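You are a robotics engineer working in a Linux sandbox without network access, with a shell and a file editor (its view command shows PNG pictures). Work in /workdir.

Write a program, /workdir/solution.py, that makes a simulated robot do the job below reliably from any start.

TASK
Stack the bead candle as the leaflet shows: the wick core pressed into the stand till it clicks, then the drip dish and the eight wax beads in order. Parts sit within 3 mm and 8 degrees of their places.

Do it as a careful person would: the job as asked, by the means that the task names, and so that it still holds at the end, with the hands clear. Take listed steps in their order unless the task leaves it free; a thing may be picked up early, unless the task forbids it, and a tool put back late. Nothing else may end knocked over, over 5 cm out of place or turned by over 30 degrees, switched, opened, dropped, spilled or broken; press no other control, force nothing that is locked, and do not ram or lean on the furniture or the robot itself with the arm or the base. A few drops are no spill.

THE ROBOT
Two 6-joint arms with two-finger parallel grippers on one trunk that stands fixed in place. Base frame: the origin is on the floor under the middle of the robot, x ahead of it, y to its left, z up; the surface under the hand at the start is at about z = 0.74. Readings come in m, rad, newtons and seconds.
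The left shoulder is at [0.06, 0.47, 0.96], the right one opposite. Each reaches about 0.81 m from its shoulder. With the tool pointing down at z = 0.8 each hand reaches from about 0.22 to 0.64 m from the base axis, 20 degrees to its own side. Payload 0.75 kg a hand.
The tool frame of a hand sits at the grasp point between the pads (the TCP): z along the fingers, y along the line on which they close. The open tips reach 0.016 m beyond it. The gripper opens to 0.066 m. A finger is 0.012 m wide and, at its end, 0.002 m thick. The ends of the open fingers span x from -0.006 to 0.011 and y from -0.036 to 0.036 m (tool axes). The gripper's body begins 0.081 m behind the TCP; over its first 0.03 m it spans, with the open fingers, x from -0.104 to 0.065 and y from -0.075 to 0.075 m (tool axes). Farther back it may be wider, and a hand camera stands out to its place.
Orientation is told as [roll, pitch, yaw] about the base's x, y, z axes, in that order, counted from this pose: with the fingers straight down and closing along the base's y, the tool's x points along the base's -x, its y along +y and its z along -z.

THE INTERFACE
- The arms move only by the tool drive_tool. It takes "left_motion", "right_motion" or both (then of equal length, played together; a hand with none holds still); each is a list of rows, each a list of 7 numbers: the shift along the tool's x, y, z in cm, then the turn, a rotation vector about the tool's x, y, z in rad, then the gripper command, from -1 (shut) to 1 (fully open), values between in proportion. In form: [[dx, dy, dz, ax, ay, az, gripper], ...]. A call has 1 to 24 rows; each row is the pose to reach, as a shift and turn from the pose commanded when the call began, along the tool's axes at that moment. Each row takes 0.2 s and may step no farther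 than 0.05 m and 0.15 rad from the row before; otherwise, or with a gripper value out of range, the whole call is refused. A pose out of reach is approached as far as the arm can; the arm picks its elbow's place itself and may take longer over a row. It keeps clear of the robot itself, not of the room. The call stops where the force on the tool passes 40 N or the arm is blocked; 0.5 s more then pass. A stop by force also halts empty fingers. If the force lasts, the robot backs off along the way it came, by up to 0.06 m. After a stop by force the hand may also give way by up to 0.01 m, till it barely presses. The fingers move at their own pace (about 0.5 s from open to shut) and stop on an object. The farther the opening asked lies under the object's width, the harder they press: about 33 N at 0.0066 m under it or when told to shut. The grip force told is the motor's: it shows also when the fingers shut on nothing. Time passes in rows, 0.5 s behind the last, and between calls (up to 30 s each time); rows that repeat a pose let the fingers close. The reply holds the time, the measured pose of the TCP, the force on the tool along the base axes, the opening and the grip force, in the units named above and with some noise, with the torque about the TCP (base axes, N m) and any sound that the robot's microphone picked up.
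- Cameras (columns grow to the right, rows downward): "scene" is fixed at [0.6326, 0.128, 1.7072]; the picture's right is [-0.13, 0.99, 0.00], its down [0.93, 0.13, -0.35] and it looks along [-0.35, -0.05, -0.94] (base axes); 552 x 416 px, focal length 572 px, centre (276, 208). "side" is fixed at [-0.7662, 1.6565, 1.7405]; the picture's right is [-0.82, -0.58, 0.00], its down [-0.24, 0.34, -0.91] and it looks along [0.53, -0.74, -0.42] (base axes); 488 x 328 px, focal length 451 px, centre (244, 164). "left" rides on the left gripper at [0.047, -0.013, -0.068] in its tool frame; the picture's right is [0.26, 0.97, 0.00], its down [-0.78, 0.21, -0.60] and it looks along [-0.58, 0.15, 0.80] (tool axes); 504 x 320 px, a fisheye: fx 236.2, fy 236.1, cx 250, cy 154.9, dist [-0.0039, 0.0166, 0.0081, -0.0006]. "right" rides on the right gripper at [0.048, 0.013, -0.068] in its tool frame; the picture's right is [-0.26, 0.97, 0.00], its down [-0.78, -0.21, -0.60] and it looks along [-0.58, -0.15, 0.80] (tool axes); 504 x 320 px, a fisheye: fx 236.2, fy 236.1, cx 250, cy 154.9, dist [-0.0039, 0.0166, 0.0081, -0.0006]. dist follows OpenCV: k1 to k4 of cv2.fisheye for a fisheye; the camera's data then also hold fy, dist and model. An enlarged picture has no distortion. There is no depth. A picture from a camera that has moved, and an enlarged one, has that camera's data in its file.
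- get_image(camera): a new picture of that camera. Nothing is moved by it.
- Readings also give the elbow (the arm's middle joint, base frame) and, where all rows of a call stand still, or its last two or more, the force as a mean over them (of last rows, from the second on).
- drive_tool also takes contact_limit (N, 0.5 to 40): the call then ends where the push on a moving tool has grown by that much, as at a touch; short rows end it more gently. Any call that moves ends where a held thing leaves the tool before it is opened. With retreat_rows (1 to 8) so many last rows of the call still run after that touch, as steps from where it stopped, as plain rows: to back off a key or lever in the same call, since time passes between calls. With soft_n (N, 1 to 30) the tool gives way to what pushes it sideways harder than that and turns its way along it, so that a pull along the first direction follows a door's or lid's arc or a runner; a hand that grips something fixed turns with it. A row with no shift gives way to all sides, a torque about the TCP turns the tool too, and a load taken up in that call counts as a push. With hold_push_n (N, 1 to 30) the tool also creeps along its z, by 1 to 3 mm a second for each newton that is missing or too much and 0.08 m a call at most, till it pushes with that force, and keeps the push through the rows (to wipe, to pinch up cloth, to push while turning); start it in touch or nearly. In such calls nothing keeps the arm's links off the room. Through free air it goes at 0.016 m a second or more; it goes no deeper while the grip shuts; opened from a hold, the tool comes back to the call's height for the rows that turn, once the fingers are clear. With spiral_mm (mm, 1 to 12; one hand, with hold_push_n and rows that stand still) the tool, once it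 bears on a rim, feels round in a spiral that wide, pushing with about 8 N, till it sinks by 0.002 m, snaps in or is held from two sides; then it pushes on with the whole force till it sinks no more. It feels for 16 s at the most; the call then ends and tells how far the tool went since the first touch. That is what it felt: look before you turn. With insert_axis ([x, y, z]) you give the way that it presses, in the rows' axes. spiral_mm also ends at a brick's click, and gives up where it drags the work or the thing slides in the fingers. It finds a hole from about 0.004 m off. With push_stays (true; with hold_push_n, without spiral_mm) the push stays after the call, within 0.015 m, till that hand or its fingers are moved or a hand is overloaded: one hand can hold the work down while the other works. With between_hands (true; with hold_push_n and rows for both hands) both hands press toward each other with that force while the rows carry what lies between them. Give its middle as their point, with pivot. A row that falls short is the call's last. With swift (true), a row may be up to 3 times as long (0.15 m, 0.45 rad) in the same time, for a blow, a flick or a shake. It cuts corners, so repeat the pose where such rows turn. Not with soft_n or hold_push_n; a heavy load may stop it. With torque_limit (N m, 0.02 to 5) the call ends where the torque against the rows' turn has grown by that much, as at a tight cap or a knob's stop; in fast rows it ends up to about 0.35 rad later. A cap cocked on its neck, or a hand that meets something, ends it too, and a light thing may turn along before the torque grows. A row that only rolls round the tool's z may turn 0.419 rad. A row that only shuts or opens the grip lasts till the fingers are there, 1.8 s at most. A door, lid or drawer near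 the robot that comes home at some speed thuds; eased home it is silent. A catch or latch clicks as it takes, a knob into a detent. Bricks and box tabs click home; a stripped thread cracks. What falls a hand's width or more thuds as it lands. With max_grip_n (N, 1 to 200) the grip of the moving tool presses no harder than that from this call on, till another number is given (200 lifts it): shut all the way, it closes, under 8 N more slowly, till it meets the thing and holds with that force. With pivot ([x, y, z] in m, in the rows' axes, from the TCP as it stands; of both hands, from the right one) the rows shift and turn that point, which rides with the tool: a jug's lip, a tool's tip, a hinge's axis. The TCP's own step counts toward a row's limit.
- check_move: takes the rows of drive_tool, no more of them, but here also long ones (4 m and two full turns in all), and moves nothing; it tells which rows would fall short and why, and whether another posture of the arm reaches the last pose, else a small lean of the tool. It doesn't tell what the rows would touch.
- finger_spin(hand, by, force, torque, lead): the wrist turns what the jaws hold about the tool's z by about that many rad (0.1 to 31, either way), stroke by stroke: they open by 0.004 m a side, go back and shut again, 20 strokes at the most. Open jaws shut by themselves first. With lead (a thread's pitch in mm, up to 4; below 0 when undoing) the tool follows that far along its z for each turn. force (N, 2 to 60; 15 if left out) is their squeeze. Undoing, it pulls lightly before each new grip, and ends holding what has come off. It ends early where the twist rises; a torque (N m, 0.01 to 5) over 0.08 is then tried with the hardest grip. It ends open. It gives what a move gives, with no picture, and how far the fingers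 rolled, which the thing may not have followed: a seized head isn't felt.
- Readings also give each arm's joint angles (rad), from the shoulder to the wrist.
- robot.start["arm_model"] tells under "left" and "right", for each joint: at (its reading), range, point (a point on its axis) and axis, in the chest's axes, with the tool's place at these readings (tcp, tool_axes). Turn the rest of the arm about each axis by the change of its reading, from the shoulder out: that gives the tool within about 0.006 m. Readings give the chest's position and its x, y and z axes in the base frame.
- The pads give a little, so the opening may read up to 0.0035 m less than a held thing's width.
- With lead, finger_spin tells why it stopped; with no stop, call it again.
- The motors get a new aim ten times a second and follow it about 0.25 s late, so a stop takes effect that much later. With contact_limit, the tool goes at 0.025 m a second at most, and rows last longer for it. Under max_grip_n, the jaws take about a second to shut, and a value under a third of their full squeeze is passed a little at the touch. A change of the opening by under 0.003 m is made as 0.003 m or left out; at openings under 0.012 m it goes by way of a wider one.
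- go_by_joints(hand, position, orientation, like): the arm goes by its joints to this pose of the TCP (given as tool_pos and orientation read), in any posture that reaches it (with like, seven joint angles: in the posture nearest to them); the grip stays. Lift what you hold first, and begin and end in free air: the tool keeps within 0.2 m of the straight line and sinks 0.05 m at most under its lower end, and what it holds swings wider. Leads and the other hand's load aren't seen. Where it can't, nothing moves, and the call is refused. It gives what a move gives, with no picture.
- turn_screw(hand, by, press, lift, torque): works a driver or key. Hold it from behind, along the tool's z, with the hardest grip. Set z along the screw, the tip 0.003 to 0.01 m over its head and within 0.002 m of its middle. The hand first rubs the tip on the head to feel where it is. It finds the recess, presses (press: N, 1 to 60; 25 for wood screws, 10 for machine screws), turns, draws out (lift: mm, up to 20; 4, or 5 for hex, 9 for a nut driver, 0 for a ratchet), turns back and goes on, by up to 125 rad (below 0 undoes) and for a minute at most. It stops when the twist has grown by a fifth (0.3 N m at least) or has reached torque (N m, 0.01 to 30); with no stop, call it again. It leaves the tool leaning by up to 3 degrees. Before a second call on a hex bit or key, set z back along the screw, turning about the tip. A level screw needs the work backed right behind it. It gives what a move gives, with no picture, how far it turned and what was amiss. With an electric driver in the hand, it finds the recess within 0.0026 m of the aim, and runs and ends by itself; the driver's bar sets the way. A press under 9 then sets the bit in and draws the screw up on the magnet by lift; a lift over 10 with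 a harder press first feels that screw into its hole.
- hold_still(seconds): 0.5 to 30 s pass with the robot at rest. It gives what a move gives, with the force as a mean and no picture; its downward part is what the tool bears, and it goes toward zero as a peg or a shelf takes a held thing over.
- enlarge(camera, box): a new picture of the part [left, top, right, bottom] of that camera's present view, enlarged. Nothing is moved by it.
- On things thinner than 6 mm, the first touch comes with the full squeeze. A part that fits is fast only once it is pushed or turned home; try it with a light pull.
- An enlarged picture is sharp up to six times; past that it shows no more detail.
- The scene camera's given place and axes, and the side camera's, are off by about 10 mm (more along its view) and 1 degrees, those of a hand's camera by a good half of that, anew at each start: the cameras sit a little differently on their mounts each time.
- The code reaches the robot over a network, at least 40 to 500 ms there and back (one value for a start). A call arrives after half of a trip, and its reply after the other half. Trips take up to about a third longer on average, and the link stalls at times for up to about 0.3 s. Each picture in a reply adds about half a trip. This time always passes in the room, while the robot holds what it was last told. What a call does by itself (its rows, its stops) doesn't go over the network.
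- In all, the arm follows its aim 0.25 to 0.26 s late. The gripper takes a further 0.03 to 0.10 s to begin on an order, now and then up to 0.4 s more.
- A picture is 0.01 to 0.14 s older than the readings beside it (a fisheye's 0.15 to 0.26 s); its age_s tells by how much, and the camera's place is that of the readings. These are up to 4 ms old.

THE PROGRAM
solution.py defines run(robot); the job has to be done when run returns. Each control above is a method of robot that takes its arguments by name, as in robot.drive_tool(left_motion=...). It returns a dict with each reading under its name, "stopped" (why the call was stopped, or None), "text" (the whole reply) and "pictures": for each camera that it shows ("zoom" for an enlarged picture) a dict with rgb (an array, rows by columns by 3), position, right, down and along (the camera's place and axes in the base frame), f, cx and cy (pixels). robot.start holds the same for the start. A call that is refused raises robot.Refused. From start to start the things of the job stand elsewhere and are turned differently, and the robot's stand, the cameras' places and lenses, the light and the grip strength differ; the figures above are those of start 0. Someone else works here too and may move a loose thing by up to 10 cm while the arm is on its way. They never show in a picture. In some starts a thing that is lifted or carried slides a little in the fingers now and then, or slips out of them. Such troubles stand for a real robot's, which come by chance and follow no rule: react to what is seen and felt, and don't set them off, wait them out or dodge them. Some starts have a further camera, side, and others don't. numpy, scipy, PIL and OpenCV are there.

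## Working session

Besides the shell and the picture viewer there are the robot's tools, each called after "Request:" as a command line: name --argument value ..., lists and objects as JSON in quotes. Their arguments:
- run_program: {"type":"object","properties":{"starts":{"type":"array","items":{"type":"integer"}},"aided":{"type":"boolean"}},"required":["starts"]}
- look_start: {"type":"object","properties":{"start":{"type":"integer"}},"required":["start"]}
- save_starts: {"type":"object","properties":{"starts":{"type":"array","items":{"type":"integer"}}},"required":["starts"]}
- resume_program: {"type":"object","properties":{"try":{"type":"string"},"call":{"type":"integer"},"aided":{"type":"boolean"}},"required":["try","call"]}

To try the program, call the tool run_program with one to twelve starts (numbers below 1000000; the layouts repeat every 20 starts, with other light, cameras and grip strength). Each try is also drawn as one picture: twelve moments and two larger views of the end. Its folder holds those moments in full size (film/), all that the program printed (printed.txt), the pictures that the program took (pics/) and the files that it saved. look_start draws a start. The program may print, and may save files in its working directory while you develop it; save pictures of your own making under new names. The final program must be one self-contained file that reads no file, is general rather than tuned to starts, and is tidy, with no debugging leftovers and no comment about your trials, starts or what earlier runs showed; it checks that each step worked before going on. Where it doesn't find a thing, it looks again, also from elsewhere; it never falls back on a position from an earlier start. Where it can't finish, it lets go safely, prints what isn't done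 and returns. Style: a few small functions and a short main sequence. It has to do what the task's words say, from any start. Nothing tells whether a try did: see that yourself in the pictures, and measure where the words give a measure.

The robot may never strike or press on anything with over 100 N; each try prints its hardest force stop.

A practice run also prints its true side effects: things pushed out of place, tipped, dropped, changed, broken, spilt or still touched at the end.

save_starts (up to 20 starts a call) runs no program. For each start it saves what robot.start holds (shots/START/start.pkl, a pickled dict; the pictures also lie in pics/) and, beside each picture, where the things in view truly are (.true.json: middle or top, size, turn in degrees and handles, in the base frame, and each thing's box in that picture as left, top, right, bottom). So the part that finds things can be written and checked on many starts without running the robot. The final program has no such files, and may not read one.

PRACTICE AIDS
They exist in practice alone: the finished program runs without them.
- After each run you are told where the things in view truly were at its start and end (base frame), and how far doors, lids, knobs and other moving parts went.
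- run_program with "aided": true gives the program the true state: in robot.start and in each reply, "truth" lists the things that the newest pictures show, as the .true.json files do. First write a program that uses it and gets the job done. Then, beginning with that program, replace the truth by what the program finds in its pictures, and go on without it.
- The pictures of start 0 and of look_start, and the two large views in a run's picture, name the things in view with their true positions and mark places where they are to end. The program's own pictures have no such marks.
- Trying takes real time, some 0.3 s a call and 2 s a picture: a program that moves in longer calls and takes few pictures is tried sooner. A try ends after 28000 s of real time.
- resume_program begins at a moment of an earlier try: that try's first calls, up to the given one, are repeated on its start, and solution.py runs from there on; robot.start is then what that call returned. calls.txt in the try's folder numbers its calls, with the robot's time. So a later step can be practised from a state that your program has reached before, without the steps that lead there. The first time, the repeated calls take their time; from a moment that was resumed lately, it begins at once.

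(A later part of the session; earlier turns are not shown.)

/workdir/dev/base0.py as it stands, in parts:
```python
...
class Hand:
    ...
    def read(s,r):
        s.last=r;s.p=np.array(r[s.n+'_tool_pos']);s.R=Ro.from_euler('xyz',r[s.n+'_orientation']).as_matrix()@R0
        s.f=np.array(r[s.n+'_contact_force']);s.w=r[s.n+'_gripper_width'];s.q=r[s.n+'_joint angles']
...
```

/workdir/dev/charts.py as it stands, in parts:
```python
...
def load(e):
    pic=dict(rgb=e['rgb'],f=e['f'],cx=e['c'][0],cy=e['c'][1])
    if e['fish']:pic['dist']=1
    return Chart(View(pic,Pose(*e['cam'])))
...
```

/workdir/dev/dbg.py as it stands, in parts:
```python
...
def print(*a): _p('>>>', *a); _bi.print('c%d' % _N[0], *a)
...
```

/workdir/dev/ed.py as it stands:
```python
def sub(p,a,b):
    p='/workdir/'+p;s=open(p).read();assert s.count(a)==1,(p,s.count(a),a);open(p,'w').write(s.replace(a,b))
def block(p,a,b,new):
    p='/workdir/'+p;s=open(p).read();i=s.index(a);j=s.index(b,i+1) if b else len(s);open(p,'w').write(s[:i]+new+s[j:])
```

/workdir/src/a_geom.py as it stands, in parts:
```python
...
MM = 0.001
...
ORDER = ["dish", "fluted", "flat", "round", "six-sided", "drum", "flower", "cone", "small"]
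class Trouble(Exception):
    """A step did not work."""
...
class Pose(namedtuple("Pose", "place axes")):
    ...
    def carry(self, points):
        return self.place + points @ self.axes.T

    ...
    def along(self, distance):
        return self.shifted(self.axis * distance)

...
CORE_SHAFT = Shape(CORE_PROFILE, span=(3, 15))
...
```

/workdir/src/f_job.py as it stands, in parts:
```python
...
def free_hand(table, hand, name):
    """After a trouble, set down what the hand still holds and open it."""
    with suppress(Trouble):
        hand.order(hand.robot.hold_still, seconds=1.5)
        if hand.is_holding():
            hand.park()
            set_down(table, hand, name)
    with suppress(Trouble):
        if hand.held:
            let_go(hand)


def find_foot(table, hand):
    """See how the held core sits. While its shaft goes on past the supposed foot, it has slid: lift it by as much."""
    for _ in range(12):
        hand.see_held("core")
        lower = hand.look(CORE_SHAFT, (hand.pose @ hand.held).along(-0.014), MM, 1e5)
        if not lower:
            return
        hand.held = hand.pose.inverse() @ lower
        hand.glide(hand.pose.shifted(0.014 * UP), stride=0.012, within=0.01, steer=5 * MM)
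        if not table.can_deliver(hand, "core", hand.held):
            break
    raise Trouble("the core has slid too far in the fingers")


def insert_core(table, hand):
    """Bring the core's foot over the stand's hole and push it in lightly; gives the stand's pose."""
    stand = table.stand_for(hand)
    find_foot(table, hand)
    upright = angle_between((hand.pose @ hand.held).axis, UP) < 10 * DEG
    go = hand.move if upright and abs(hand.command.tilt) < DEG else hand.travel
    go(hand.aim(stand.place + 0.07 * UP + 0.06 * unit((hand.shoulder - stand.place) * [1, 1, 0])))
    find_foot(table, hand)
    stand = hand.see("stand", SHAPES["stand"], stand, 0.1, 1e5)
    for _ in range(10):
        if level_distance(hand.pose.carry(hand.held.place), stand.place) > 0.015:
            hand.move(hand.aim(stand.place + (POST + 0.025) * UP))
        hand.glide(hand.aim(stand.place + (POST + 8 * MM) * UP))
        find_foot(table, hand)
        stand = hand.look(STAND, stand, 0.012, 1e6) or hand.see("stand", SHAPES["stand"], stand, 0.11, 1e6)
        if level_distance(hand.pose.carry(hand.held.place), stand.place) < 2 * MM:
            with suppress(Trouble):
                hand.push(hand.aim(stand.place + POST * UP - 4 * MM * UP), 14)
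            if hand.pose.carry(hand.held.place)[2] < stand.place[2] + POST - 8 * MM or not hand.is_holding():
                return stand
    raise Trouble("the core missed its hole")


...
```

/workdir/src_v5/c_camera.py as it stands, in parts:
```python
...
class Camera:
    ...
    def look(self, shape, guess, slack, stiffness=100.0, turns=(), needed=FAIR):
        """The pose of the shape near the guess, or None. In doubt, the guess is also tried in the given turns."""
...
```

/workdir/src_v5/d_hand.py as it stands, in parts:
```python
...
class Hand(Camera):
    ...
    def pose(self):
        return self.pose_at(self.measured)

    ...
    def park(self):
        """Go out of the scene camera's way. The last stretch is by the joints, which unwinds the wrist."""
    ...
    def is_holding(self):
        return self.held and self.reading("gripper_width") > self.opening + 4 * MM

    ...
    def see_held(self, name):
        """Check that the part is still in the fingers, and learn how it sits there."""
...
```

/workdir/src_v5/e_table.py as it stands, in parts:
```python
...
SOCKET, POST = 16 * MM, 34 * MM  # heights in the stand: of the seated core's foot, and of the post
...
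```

```bash
cd /workdir && awk '/== insert_core/{f=1} f' runs/029_start203/trace.txt | cut -c1-250 | grep -v "^     c" | head -150
```

```text
== insert_core right c66 t63
  #16 c68 fit CORE_FOOT 0.66 at [ 461.2 -200.7  805.1] d [0.1 0.1 6.5] ax [-0.6 -1. ] | err [-7.7 -4.1 24.1] tilt 1
   held: tips ahead 3.2 up 59.7 lean 46.1 side -0.5
  #17 c70 fit CORE_SHAFT 0.64 at [ 462.  -200.2  792.2] d [0.7 0.2 1.1] ax [-0.6 -1.3] | err [-6.9 -4.  10.2] tilt 1
   glide True off [-0.1 -0.9 -0.8]
  #18 c74 fit CORE_FOOT 0.65 at [ 461.7 -201.1  815.8] d [ 0.1  0.1 10.4] ax [-0.4 -1.1] | err [-6.9 -4.6 20.7] tilt 1
   held: tips ahead 3.0 up 63.4 lean 46.2 side -0.5
  #19 c78 fit CORE_FOOT 0.81 at [443.5  25.8 818.1] d [-0.8 -1.2  4.4] ax [1.  1.3] | err [-6.1 -4.4 26.1] tilt 2
   held: tips ahead 4.5 up 58.8 lean 46.6 side -0.5
  #20 c80 fit CORE_SHAFT 0.86 at [443.2  25.5 805. ] d [-0.1  0.   0.9] ax [1.  1.4] | err [-6.4 -5.7 13. ] tilt 2
   glide True off [0.9 1.9 1.1]
  #21 c85 fit CORE_FOOT 0.84 at [444.9  28.  829.6] d [0.4 0.4 9.6] ax [1.  1.4] | err [-5.8 -5.1 21.6] tilt 1
   held: tips ahead 4.2 up 63.3 lean 47.1 side -0.6
  #22 c88 fit stand 0.74 at [482.1  79.1 738. ] d [-1.   0.7  1.3] ax [-0.  -0.1] | err [-5.9 -4.9 -2. ] tilt 0
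   glide True off [-0.6 -0.2 -1.2]
  #23 c95 fit CORE_FOOT 0.51 at [481.9  79.4 806.4] d [  0.5   0.5 -11.2] ax [0.2 0.2] | err [-5.7 -4.3 49.4] tilt 0
   held: tips ahead 3.2 up 35.8 lean 47.4 side -0.5
  #24 c97 fit CORE_SHAFT 0.71 at [481.4  78.9 793.3] d [-0.5 -0.4  0.9] ax [0.3 0. ] | err [-6.3 -5.  36.3] tilt 0
   glide True off [ 0.1 -0.8  0.3]
  #25 c104 fit CORE_FOOT 0.60 at [483.4  81.8 797.6] d [  2.    3.9 -10. ] ax [0.6 0.4] | err [-2.9 -1.7 23.6] tilt 2
   held: tips ahead -0.1 up 61.0 lean 47.6 side -0.8
  #26 c106 fit CORE_SHAFT 0.86 at [482.2  81.1 784.7] d [-1.  -0.7  1.1] ax [0.7 0.2] | err [-4.8 -3.7  9.7] tilt 2
   glide True off [0.5 1.  2.6]
  #27 c110 fit CORE_FOOT 0.74 at [483.1  82.1 813.3] d [-0.1 -0.4 12. ] ax [ 0.  -0.5] | err [-4.9 -4.6 21.3] tilt 2
   held: tips ahead 2.4 up 63.7 lean 47.1 side -0.9
>>> test slide 39, left [ 1.4  1.  -0.4]
  #28 c114 fit stand 0.82 at [481.6  79.  739.2] d [-0.4 -0.1  1.2] ax [-0.  -0.1] | err [-6.4 -5.  -0.8] tilt 0
   glide False off [-0.9 -0.4  7.7]
  #29 c127 fit CORE_FOOT 0.71 at [480.6  78.2 794.3] d [-0.   0.1  5.4] ax [-0.1  0.2] | err [-5.6 -4.5 26.3] tilt 2
   held: tips ahead 2.8 up 58.8 lean 46.4 side -0.8
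  #30 c129 fit CORE_SHAFT 0.86 at [480.9  78.3 780.3] d [ 0.2  0.2 -0. ] ax [-0.2  0.2] | err [-5.4 -4.4 11.3] tilt 2
   glide True off [ 0.6 -0.   1.2]
  #31 c134 fit CORE_FOOT 0.73 at [482.   79.4 804.3] d [0.5 0.7 8.7] ax [-0.6 -0.6] | err [-5.8 -4.4 20.3] tilt 3
   held: tips ahead 2.4 up 65.0 lean 45.6 side -0.8
  #32 c138 fit stand 0.83 at [481.9  78.9 739.3] d [ 0.2 -0.1  0.1] ax [-0.  -0.1] | err [-6.1 -5.1 -0.7] tilt 0
== push right c138 t136
   !c155 drive_tool ['heard: snap']
   glide True off [ 0.5 -0.4 -0.2]
  #33 c166 fit CORE_FOOT 0.81 at [482.7  79.  785. ] d [0.6 0.7 4. ] ax [-0.1 -0.3] | err [-5.4 -4.4 23. ] tilt 3
   held: tips ahead 2.2 up 61.4 lean 44.9 side -0.9
  #34 c168 fit CORE_SHAFT 0.82 at [483.2  79.8 772.1] d [0.4 0.7 1.1] ax [-0.1 -0.4] | err [-4.9 -3.7 10.1] tilt 3
   glide True off [ 1.6  2.8 -1.3]
  #35 c177 fit CORE_FOOT 0.85 at [484.8  82.6 794.7] d [ 0.2 -0.   9.8] ax [-0.3 -0.7] | err [-5.6 -5.3 19.7] tilt 2
   held: tips ahead 2.6 up 66.1 lean 44.6 side -0.8
  #36 c180 fit STAND 0.14 at [477.6  77.4 762.2] d [-4.3 -1.5 23. ] ax [-0.   0.1]
  #37 c182 fit stand 0.75 at [486.5  84.9 760.8] d [ 4.6  6.  21.6] ax [-0.1 -0.2] | err [-5.5 -5.2 -0.2] tilt 3
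   glide True off [ 0.7  0.3 15.2]
  #38 c187 fit CORE_FOOT 0.80 at [487.3  85.1 824.3] d [-0.   0.1  6.3] ax [-0.1  0.4] | err [-5.8 -4.4 25.3] tilt 2
   held: tips ahead 2.5 up 60.1 lean 44.8 side -0.6
  #39 c189 fit CORE_SHAFT 0.84 at [487.6  85.5 811.1] d [0.2 0.5 0.8] ax [-0.1  0.3] | err [-5.5 -4.1 11.1] tilt 2
   glide True off [1.7 2.2 1.5]
  #40 c198 fit CORE_FOOT 0.88 at [489.4  88.  832.5] d [-0.1  0.2  5.9] ax [-0.2  0.1] | err [-4.9 -3.9 17.5] tilt 2
   held: tips ahead 2.4 up 68.9 lean 44.9 side -0.8
  #41 c202 fit stand 0.71 at [491.3  89.8 800.7] d [ 4.8  4.9 39.9] ax [-0.2 -0.3] | err [-5.7 -5.3 -0.3] tilt 2
   glide True off [ 0.2  0.8 10.9]
  #42 c206 fit CORE_FOOT 0.83 at [491.9  91.  860.1] d [0.2 0.2 6.5] ax [-0.  -0.1] | err [-5.1 -4.2 22.1] tilt 2
   held: tips ahead 2.0 up 64.1 lean 45.2 side -0.8
  #43 c209 fit STAND 0.14 at [498.   84.4 803.6] d [ 6.6 -5.3  2.9] ax [-0.2 -0.2]
  #44 c211 fit stand 0.73 at [494.3  93.2 824.5] d [ 2.9  3.4 23.8] ax [-0.2 -0.5] | err [-5.8 -5.  -0.5] tilt 2
   glide True off [  0.4  -0.8 -11.8]
  #45 c223 fit CORE_FOOT 0.80 at [494.5  92.2 858.8] d [-0.1 -0.   4.1] ax [0.3 0.4] | err [-5.1 -3.3 26.8] tilt 2
   held: tips ahead 1.7 up 60.0 lean 45.6 side -0.9
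  #46 c225 fit CORE_SHAFT 0.83 at [494.4  92.1 845.5] d [-0.1  0.   0.7] ax [0.3 0.4] | err [-5.3 -3.4 13.5] tilt 2
   glide True off [ 0.3  1.1 -1.4]
  #47 c228 fit CORE_FOOT 0.81 at [494.8  93.4 869.1] d [ 0.1 -0.  11. ] ax [0.4 0.5] | err [-4.6 -4.  24.1] tilt 2
   held: tips ahead 1.7 up 62.8 lean 45.8 side -0.9
  #48 c230 fit CORE_SHAFT 0.84 at [494.9  93.4 855.9] d [0.2 0.1 0.7] ax [0.4 0.4] | err [-4.5 -4.2 10.9] tilt 2
   glide True off [ 0.8  0.5 -1.5]
  #49 c233 fit CORE_FOOT 0.84 at [495.9  94.  879.1] d [ 0.  -0.1 10.7] ax [0.3 0.3] | err [-4.7 -3.6 22.1] tilt 2
   held: tips ahead 1.5 up 65.6 lean 45.9 side -0.9
  #50 c236 fit STAND 0.16 at [493.2  91.  842.2] d [-1.  -2.2 17.8] ax [ 0.1 -0.7]
  #51 c238 fit stand 0.74 at [497.4  95.6 842. ] d [ 3.2  2.4 17.6] ax [-0.3 -0.6] | err [-6.6 -4.6  0. ] tilt 2
   glide True off [-0.6 -0.8 -0. ]
  #52 c241 fit CORE_FOOT 0.79 at [496.7  94.7 889.4] d [0.  0.  5.4] ax [0.1 0.1] | err [-5.2 -4.2 26.4] tilt 2
   held: tips ahead 1.7 up 60.4 lean 45.8 side -0.8
  #53 c243 fit CORE_SHAFT 0.87 at [496.9  95.  875. ] d [ 0.2  0.3 -0.4] ax [ 0.1 -0. ] | err [-4.9 -4.  12. ] tilt 2
   glide True off [0.7 0.8 3.3]
  #54 c246 fit CORE_FOOT 0.85 at [497.9  96.1 902.6] d [-0.1 -0.3 10.2] ax [-0.2 -0.4] | err [-5.4 -4.4 22.6] tilt 3
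   held: tips ahead 1.8 up 65.0 lean 45.8 side -0.8
  #55 c249 fit STAND 0.15 at [493.9  92.3 865.9] d [-3.6 -3.3 23.9] ax [-0.2 -0.8]
  #56 c251 fit stand 0.74 at [499.8  98.3 864.2] d [ 2.3  2.7 22.2] ax [-0.4 -0.7] | err [-6.3 -4.9  0.2] tilt 3
   glide True off [-0.6 -0.6 -0.8]
  #57 c254 fit CORE_FOOT 0.77 at [499.3  98.1 910.8] d [0.2 0.2 5.3] ax [0.2 0.1] | err [-5.5 -3.9 27.8] tilt 2
   held: tips ahead 1.5 up 59.8 lean 46.3 side -0.8
  #58 c256 fit CORE_SHAFT 0.85 at [499.5  98.4 897.5] d [0.2 0.3 0.7] ax [ 0.2 -0.1] | err [-5.3 -3.7 14.5] tilt 2
   glide True off [ 1.6  1.6 -0.3]
  #59 c259 fit CORE_FOOT 0.80 at [501.   99.8 922.1] d [-0.1 -0.1 10.8] ax [0.3 0.1] | err [-4.6 -4.1 26.1] tilt 2
   held: tips ahead 1.4 up 62.1 lean 46.4 side -0.9
  #60 c261 fit CORE_SHAFT 0.85 at [501.3 100.2 909. ] d [0.3 0.4 0.9] ax [0.3 0. ] | err [-4.3 -3.8 13. ] tilt 2
   glide True off [ 0.6  3.4 24.4]
  #61 c268 fit CORE_FOOT 0.81 at [503.5 105.4 959.8] d [-0.5 -0.9 12.4] ax [-1.3 -1.9] | err [-4.2 -3.1 25.8] tilt 5
   held: tips ahead 1.4 up 62.7 lean 46.6 side -0.9
  #62 c270 fit CORE_SHAFT 0.87 at [504.  106.2 946.6] d [0.2 0.3 0.8] ax [-1.3 -2. ] | err [-3.7 -2.4 12.5] tilt 5
   !c274 drive_tool ['stopped in row 4 (right hand): the arm was blocked; the commanded pose is now the measured one']
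>>> Trouble: stopped in row 4 (right hand): the arm was blocked; the commanded pose is now the measured one
   !c276 drive_tool ['stopped in row 3 (right hand): the force on the tool passed its limit at 40 N (the readings are from after the stop); the commanded pose is now the measured one']
   !c277 go_by_joints ['stopped (right hand): the force on the tool passed its limit at 40 N (the readings are from after the stop); the commanded pose is now the measured one']
   !c279 drive_tool ['stopped in row 2 (right hand): the force on the tool passed its limit at 40 N (the readings are from after the stop); the commanded pose is now the measured one']
== set_down core right c280 t285
== resting_pose fallen core right c280 t285
   glide True off [ 1.4 -0.1  0. ]
== let_go right c291 t329
== survey c293 t331
  #63 c298 fit stand 0.63 at [466.9 -54.9 748.1] d [0.9 1.1 8.1] ax [0.6 0.7] | err [-8.9  6.3  8.1] tilt 0
== seat_core core c298 t336
== survey c298 t336
  #64 c300 fit stand 0.63 at [467.  -55.4 747.4] d [1.  0.7 7.4] ax [0.6 0.7] | err [-8.8  5.9  7.4] tilt 0
== stack dish c300 t338
>>> core done
>>> end, 338 s
```

View /workdir/runs/029_start203/film.png

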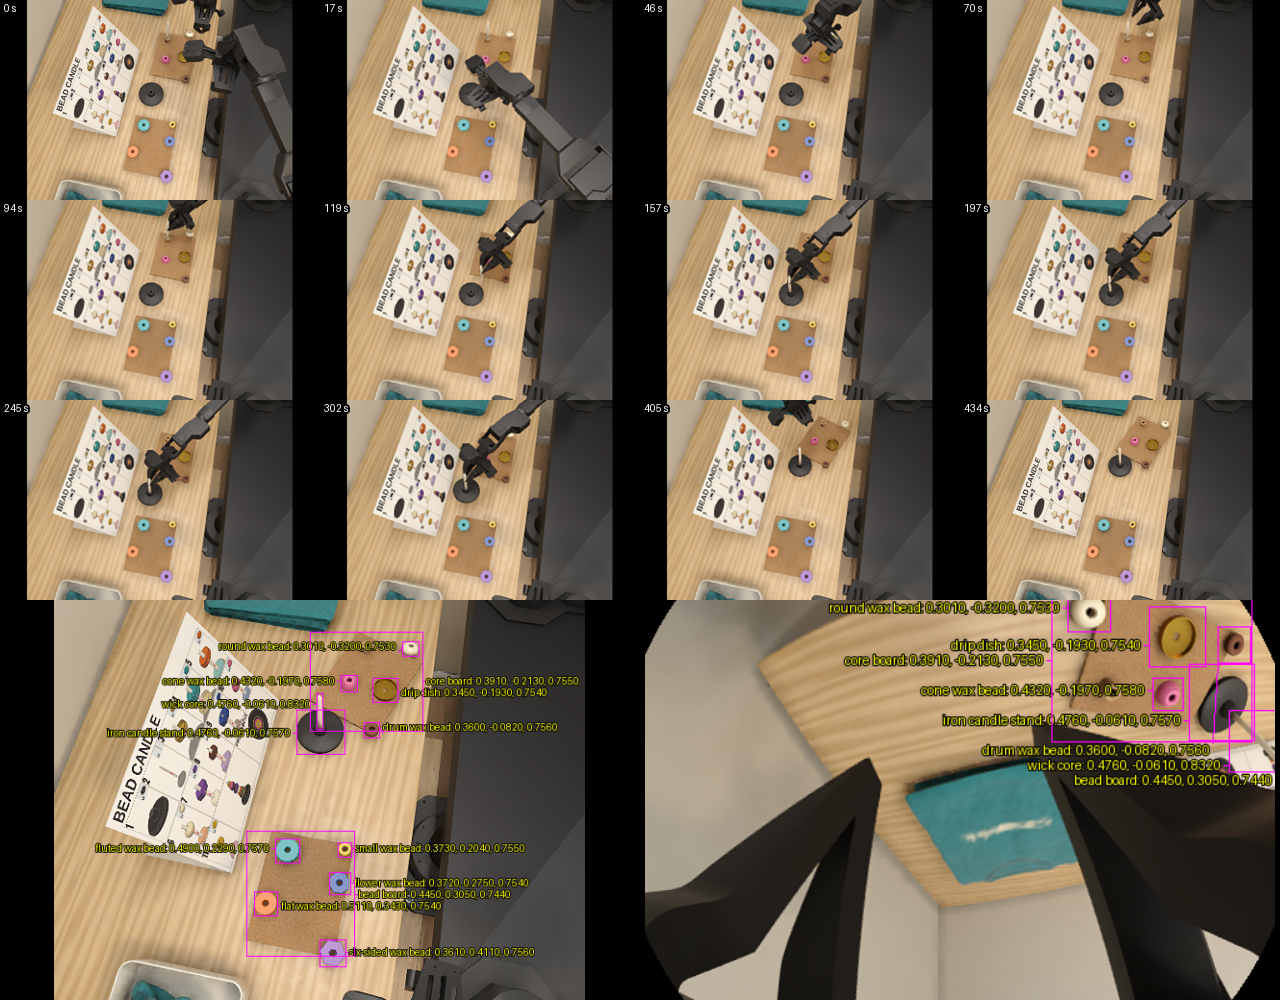

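```bash
cd /workdir && awk '/== insert_core/{f=1} f' runs/029_start210/trace.txt | cut -c1-260 | head -60; python3 - <<'E'
import pickle,numpy as np
L=pickle.load(open('/workdir/runs/029_start210/log.pkl','rb'))
last=None
for e in L:
    c=e['truth'].get('cone',{}).get('centre')
    if c!=last: print(e['call'],e['name'],c)
    last=c
E
```

```text
== insert_core right c67 t57
  #16 c69 fit CORE_FOOT 0.73 at [ 435.1 -249.6  839.3] d [ 0.6  0.1 12.4] ax [ 0.1 -0.7] | err [-4.7  7.5 59.3] tilt 1
   held: tips ahead 4.4 up 65.5 lean 47.0 side -0.0
     c71 r [304.3 -12.3 868.7] lag [ 1.3 -3.4 -5.6 -4.3] att [47.1  0.  -8.2] q [-1.4  1.3 -6.8] F [-1.3 -2.   0.4] w 8.4 true stand [346.  33.]/0 core rel [-34. -57. 819.]/1
  #17 c73 fit CORE_FOOT 0.80 at [301.4 -17.7 811.5] d [-0.1 -0.3  8.2] ax [0.8 1.5] | err [-9.5  8.3 68.5] tilt 1
   held: tips ahead 4.6 up 56.9 lean 47.6 side -0.0
  #18 c76 fit stand 0.66 at [334.3  40.9 737.6] d [0.1 1.2 1.2] ax [-0.1  0. ] | err [-11.7   8.   -2.4] tilt 0
     c77 r [333.4  40.6 860.4] lag [ 0.1 -3.7 -4.4 -5.2] att [47.6  0.  -8.3] q [ 0.   5.7 -8.5] F [-1.7 -3.5  0.1] w 8.4 true stand [346.  33.]/0 core rel [-15. -24. 816.]/26
     c78 r [335.7  45.7 853.9] lag [ 0.7 -2.4 -3.8 -6.8] att [49.   0.  -8.2] q [  1.6   3.8 -10. ] F [-1.8 -2.   0.4] w 8.4 true stand [346.  33.]/0 core rel [-14. -22. 811.]/30
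     c79 r [337.5  49.  850.5] lag [ 1.2 -0.4 -3.4 -3.8] att [49.4  0.  -8.2] q [  3.5   1.7 -11.7] F [-0.8 -1.3  1.1] w 8.4 true stand [346.  33.]/0 core rel [-13. -20. 809.]/32
     c80 r [338.4  47.3 847.4] lag [ 0.7  0.5 -2.5 -1.1] att [48.7  0.  -8.2] q [  3.3   1.3 -11.6] F [-0.3 -0.6  3.5] w 8.4 true stand [346.  33.]/0 core rel [-12. -22. 806.]/32
     c81 r [338.4  47.4 847.1] lag [0.1 1.6 1.1 1.7] att [47.9  0.  -8.2] q [  4.6   1.2 -13. ] F [1.  0.9 5.6] w 8.4 true stand [346.  33.]/0 core rel [-12. -22. 806.]/33
     c82 r [338.4  47.4 847.1] lag [ 0.2 -1.4 -6.8 -3.8] att [49.4  0.  -8.2] q [  4.8   1.2 -13.1] F [-1.  -1.7  1.8] w 8.4 true stand [346.  33.]/0 core rel [-12. -23. 806.]/33
   glide False off [ 1.8  2.5 10.6]
  #19 c84 fit CORE_FOOT 0.37 at [339.7  47.4 839.7] d [ 2.9  4.5 -9.3] ax [-3.   1.1] | err [  1.6  37.8 109.6] tilt 33
  #20 c86 fit CORE_FOOT 0.33 at [338.5  46.2 837.4] d [  2.    3.1 -11.6] ax [-2.   0.3] | err [  1.9  35.7 107.3] tilt 33
>>> Trouble: the right hand lost sight of the core
     c88 r [332.6  49.7 974.8] lag [  2.3   2.2 -20.9 -10.1] att [49.4  0.  -8.2] q [-0.7 24.1 -7.6] F [-0.3  0.  -1.4] w 8.4 true stand [346.  33.]/0 core rel [-20. -20. 934.]/34
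     c89 r [ 258.8 -456.3 1020.2] lag [ 0.4  2.9 -2.2 -1.3] att [11.5  0.   0. ] q [-0.1 78.7  0.1] F [2.3 0.2 1.1] w 8.4 true stand [346.  33.]/0 core rel [-136. -490. 1005.]/70
== set_down core right c90 t81
== resting_pose fallen core right c90 t81
     c91 r [ 321.  -373.1  956.3] lag [-1.7 -2.2 -5.5 -2.2] att [-24.9   0.   -3.5] q [-0.1 95.5 -3.4] F [-2.5 -1.  -1.1] w 8.4 true stand [346.  33.]/0 core rel [ -71. -426.  974.]/107
     c92 r [ 323.8 -372.9  784.1] lag [-1.5 -1.3  2.8 -0.3] att [-24.9   0.   -3.5] q [ 0.  65.5 -3.6] F [0.9 0.7 1.5] w 8.4 true stand [346.  33.]/0 core rel [ -69. -425.  799.]/104
     c93 r [ 322.1 -372.2  775.9] lag [-1.5 -0.3 -0.4 -2.6] att [-24.9   0.   -3.4] q [ 0.  64.6 -3.6] F [0.1 0.2 1.2] w 8.4 true stand [346.  33.]/0 core rel [ -71. -424.  791.]/104
     c94 r [ 324.3 -371.3  770.1] lag [-1.1  0.2  0.2 -1.7] att [-24.2   0.   -3.5] q [ 0.  63.  -3.5] F [ 1.4 -0.1  1. ] w 8.4 true stand [346.  33.]/0 core rel [ -69. -423.  785.]/103
     c95 r [ 323.  -371.6  763.2] lag [-0.7 -1.1 -0.1 -0.3] att [-24.5   0.   -3.6] q [ 0.  61.8 -3.5] F [ 0.4 -0.9  0.4] w 8.4 true stand [346.  33.]/0 core rel [ -70. -424.  778.]/103
     c96 r [ 320.8 -372.2  756.7] lag [-0.1 -2.3 -1.1 -1.5] att [-24.9   0.   -3.6] q [ 0.  61.3 -3.6] F [-0.4  0.3  0.5] w 8.4 true stand [346.  33.]/0 core rel [ -72. -425.  772.]/104
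     c97 r [ 319.7 -373.1  749. ] lag [-0.3 -3.  -4.4 -4.8] att [-24.6   0.   -3.7] q [ 0.  60.7 -3.6] F [-2.4 -1.5  1.2] w 8.4 true stand [346.  33.]/0 core rel [ -73. -425.  765.]/105
     c98 r [ 324.1 -371.6  743.8] lag [-0.3 -3.2 -3.  -3.5] att [-23.7   0.   -3.7] q [-0.1 58.9 -3.8] F [-3.1 -0.7  3.8] w 8.4 true stand [346.  33.]/0 core rel [ -69. -424.  759.]/103
     c99 r [ 324.4 -371.7  743.5] lag [-0.9 -2.9  3.2 -2.3] att [-24.    0.   -3.8] q [ 0.  59.1 -3.7] F [-7.  -2.6 24.4] w 8.4 true stand [346.  33.]/0 core rel [ -69. -424.  759.]/103
     c100 r [ 322.5 -372.2  744.5] lag [-0.  -1.9 -7.8 -2.7] att [-24.6   0.   -3.7] q [ 0.  59.7 -3.7] F [ 0.8  0.9 -1.6] w 8.4 true stand [346.  33.]/0 core rel [ -70. -424.  760.]/104
   glide False off [-0.6 -0.3 19. ]
== let_go right c100 t115
     c101 r [ 322.2 -372.3  744.6] lag [-0.1 -2.2 -7.8 -2.7] att [-24.6   0.   -3.7] q [ 0.  59.8 -3.9] F [ 0.2  0.2 -0.1] w 46.6 
     c102 r [ 337.3 -369.7  794.2] lag [  0.8  -1.8 -12.8  -7.1] att [-25.3   0.   -3.6] q [-0.2 71.1 -3.6] F [-1.1 -0.6 -2.4] w 46.6 
== survey c102 t116
     c103 r [ 343.4 -367.3  984. ] lag [  0.7   4.9 -15.   -7.1] att [-25.3   0.   -3.6] q [  0.  103.5  -3.5] F [ 0.3  0.4 -0.6] w 46.6 
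     c104 r [ 257.4 -458.9 1020.7] lag [-1.6  3.3 -1.3 -3.2] att [11.5  0.   0. ] q [ 0.  79.4 -0.8] F [ 1.2 -0.1  0.7] w 46.6 
  #21 c107 fit stand 0.86 at [372.8  30.5 746.2] d [-1.1  0.5  6.2] ax [ 2.1 -0.2] | err [27.4 -2.6  6.2] tilt 0
== seat_core core c107 t121
== pick core fallen core c107 t121
  #22 c108 fit core 0.22 at [506.3 -88.6 705.6] d [ -8.1  -2.4 -41.5] ax [-0.8  4. ] | err [231.3 308.7  36.4] tilt 90
  #23 c109 fit core 0.20 at [ 506.1 -173.2  740.8] d [-8.3  0.6 -6.2] ax [-0.7 -0.3] | err [231.1 218.3  71.8] tilt 90
  #24 c110 fit core 0.23 at [465.5 258.1 710.3] d [-10.3  -6.2 -36.7] ax [ 0.3 -0.5] | err [191.9 649.4  41.3] tilt 90
  #25 c111 fit core 0.20 at [339.3 -51.5 775.9] d [-22.8   5.5  28.9] ax [-0.1 -1.8] | err [ 65.2 338.2 106.9] tilt 90
  #26 c112 fit fallen core 0.78 at [ 222.3 -418.8  739.1] d [  0.6  -6.8 -15.8] ax [56. 12.] | err [ 22.6 -10.9  -8.8] tilt 90
  #27 c112 fit fallen core 0.78 at [ 222.3 -418.8  739.1] d [  0.6  -6.8 -15.8] ax [56. 12.] | err [ 22.6 -10.9  -8.8] tilt 90
== best_grasp fallen core left c112 t127
   -> Grasp(cost=inf, lean=-90, spin=np.float64(-3.07177948351002))
== best_grasp fallen core right c112 t127
   -> Grasp(cost=np.float64(0.507482407641277), lean=58, spin=np.float64(-0.2792526803190927))
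== overlook fallen core right c112 t128
     c113 r [ 200.2 -382.   958.5] lag [-1.9 -0.6  0.5 -0.4] att [ 0.  0. -0.] q [ 0.  77.2 -0.5] F [-0.5  0.8  2.2] w 66.0 
  #28 c115 fit fallen core 0.76 at [ 196.  -408.5  729. ] d [  7.4  -2.7 -15.1] ax [55.1 14.9] | err [-4.9  3.2 -9.6] tilt 90
  #29 c115 fit fallen core 0.76 at [ 196.1 -408.5  728.6] d [  7.4  -2.7 -15.3] ax [55.1 14.9] | err [-4.8  3.2 -9.8] tilt 90
== best_grasp fallen core right c115 t131
   -> Grasp(cost=np.float64(0.5550272401911097), lean=58, spin=np.float64(-0.13962634015954636))
     c116 r [ 249.5 -393.1  956.3] lag [ 1.5 -2.1 -4.  -1.1] att [-27.1   0.   -3.8] q [-0.1 94.  -3.6] F [-1.6  0.2 -0.9] w 31.9 
     c117 r [ 253.2 -395.5  802.8] lag [-1.5 -0.7 -1.3  0.1] att [-27.1   0.   -3.8] q [-0.2 63.  -4.1] F [1.4 1.1 1. ] w 31.9 
  #30 c119 fit fallen core 0.80 at [ 194.7 -405.6  743.3] d [-1.   2.6 10.2] ax [55.4 14.6] | err [-5.9  5.9  0.6] tilt 90
6 stand [0.332, -0.06, 0.755]
73 CORE_FOOT [0.3, -0.047, 0.749]
107 stand [0.298, -0.05, 0.749]
```

```bash
cd /workdir && python3 - <<'E'
import sys; sys.path.insert(0,'dev')
from ed import *
block('src/f_job.py','def find_foot(table, hand):','def insert_core(','''def check_core(hand):
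    """Learn how the held core sits. It has slid if its foot nears the picture's edge, or its shaft goes on past it."""
    hand.see_held("core")
    if hand.held.place[0] > 0.04 or hand.look(CORE_SHAFT, (hand.pose @ hand.held).along(-0.014), MM, 1e5):
        raise Trouble("the core has slid in the fingers")


''')
s=open('src/f_job.py').read().replace('find_foot(table, hand)','check_core(hand)'); open('src/f_job.py','w').write(s)
sub('src/f_job.py','''            if hand.pose.carry(hand.held.place)[2] < stand.place[2] + POST - 8 * MM or not hand.is_holding():
                return stand
''','''        sunk = hand.pose.carry(hand.held.place)[2] < stand.place[2] + POST - 8 * MM
        if sunk or hand.clicked or not hand.is_holding():
            return stand
''')
sub('src/f_job.py','''    """After a trouble, set down what the hand still holds and open it."""''','''    """After a trouble, set down any loose part that the hand still holds, and open it."""''')
sub('src/f_job.py','''        if hand.is_holding():
            hand.park()''','''        if hand.is_holding() and (name in ORDER or not hand.clicked):
            hand.park()''')
E
sed -n '/^def free_hand/,/^def seat_core/p' src/f_job.py
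cat > dev/slide.py <<'E'


import random as _rd, os as _os
_rd.seed(_os.urandom(8))
_S = [_rd.choice([.006, .01, .014, .018, .025, .035, .05])]; _K = [_rd.randrange(3)]; _ON = [False]; _FIRST = [True]
_ih = in_hand
def in_hand(name, lean):
    p = _ih(name, lean)
    return p.along(-_S[0]) if name == 'core' and _ON[0] else p
_rr = reach_round
def reach_round(table, hand, name, part):
    _ON[0] = _FIRST[0]
    try: part = _rr(table, hand, name, part)
    finally: _ON[0] = False
    if _FIRST[0]:
        _FIRST[0] = False; print('test slide', _S[0], 'checks skipped', _K[0]); return part.along(_S[0])
    return part
_ff = check_core
def check_core(hand):
    _K[0] -= 1
    if _K[0] < 0: _ff(hand)
def stack(table, name): raise RuntimeError('core done')
E
sh build.sh dev/slide.py
```

```text
def free_hand(table, hand, name):
    """After a trouble, set down any loose part that the hand still holds, and open it."""
    with suppress(Trouble):
        hand.order(hand.robot.hold_still, seconds=1.5)
        if hand.is_holding() and (name in ORDER or not hand.clicked):
            hand.park()
            set_down(table, hand, name)
    with suppress(Trouble):
        if hand.held:
            let_go(hand)


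def check_core(hand):
    """Learn how the held core sits. It has slid if its foot nears the picture's edge, or its shaft goes on past it."""
    hand.see_held("core")
    if hand.held.place[0] > 0.04 or hand.look(CORE_SHAFT, (hand.pose @ hand.held).along(-0.014), MM, 1e5):
        raise Trouble("the core has slid in the fingers")


def insert_core(table, hand):
    """Bring the core's foot over the stand's hole and push it in lightly; gives the stand's pose."""
    stand = table.stand_for(hand)
    check_core(hand)
    upright = angle_between((hand.pose @ hand.held).axis, UP) < 10 * DEG
    go = hand.move if upright and abs(hand.command.tilt) < DEG else hand.travel
    go(hand.aim(stand.place + 0.07 * UP + 0.06 * unit((hand.shoulder - stand.place) * [1, 1, 0])))
    check_core(hand)
    stand = hand.see("stand", SHAPES["stand"], stand, 0.1, 1e5)
    for _ in range(10):
        if level_distance(hand.pose.carry(hand.held.place), stand.place) > 0.015:
            hand.move(hand.aim(stand.place + (POST + 0.025) * UP))
        hand.glide(hand.aim(stand.place + (POST + 8 * MM) * UP))
        check_core(hand)
        stand = hand.look(STAND, stand, 0.012, 1e6) or hand.see("stand", SHAPES["stand"], stand, 0.11, 1e6)
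        if level_distance(hand.pose.carry(hand.held.place), stand.place) < 2 * MM:
            with suppress(Trouble):
                hand.push(hand.aim(stand.place + POST * UP - 4 * MM * UP), 14)
        sunk = hand.pose.carry(hand.held.place)[2] < stand.place[2] + POST - 8 * MM
        if sunk or hand.clicked or not hand.is_holding():
            return stand
    raise Trouble("the core missed its hole")


def press_core(hand, stand):
    """Let the core drop into the hole and right itself, take it anew and press it home."""
    grasp = hand.aim(stand.place + SOCKET * UP, in_hand("core", lean_of(hand.held)))
    for _ in range(5):
        with suppress(Trouble):
            hand.grip(0.025)
            hand.glide(grasp)
            hand.grip(0)
            if hand.is_holding():
                hand.push(hand.pose, 32)
        if hand.clicked or not hand.is_holding():
            break
    let_go(hand)
    if not hand.clicked:
        raise Trouble("the core did not click")


def seat_core(table, name):
 1235  7464 60775 solution.py
```

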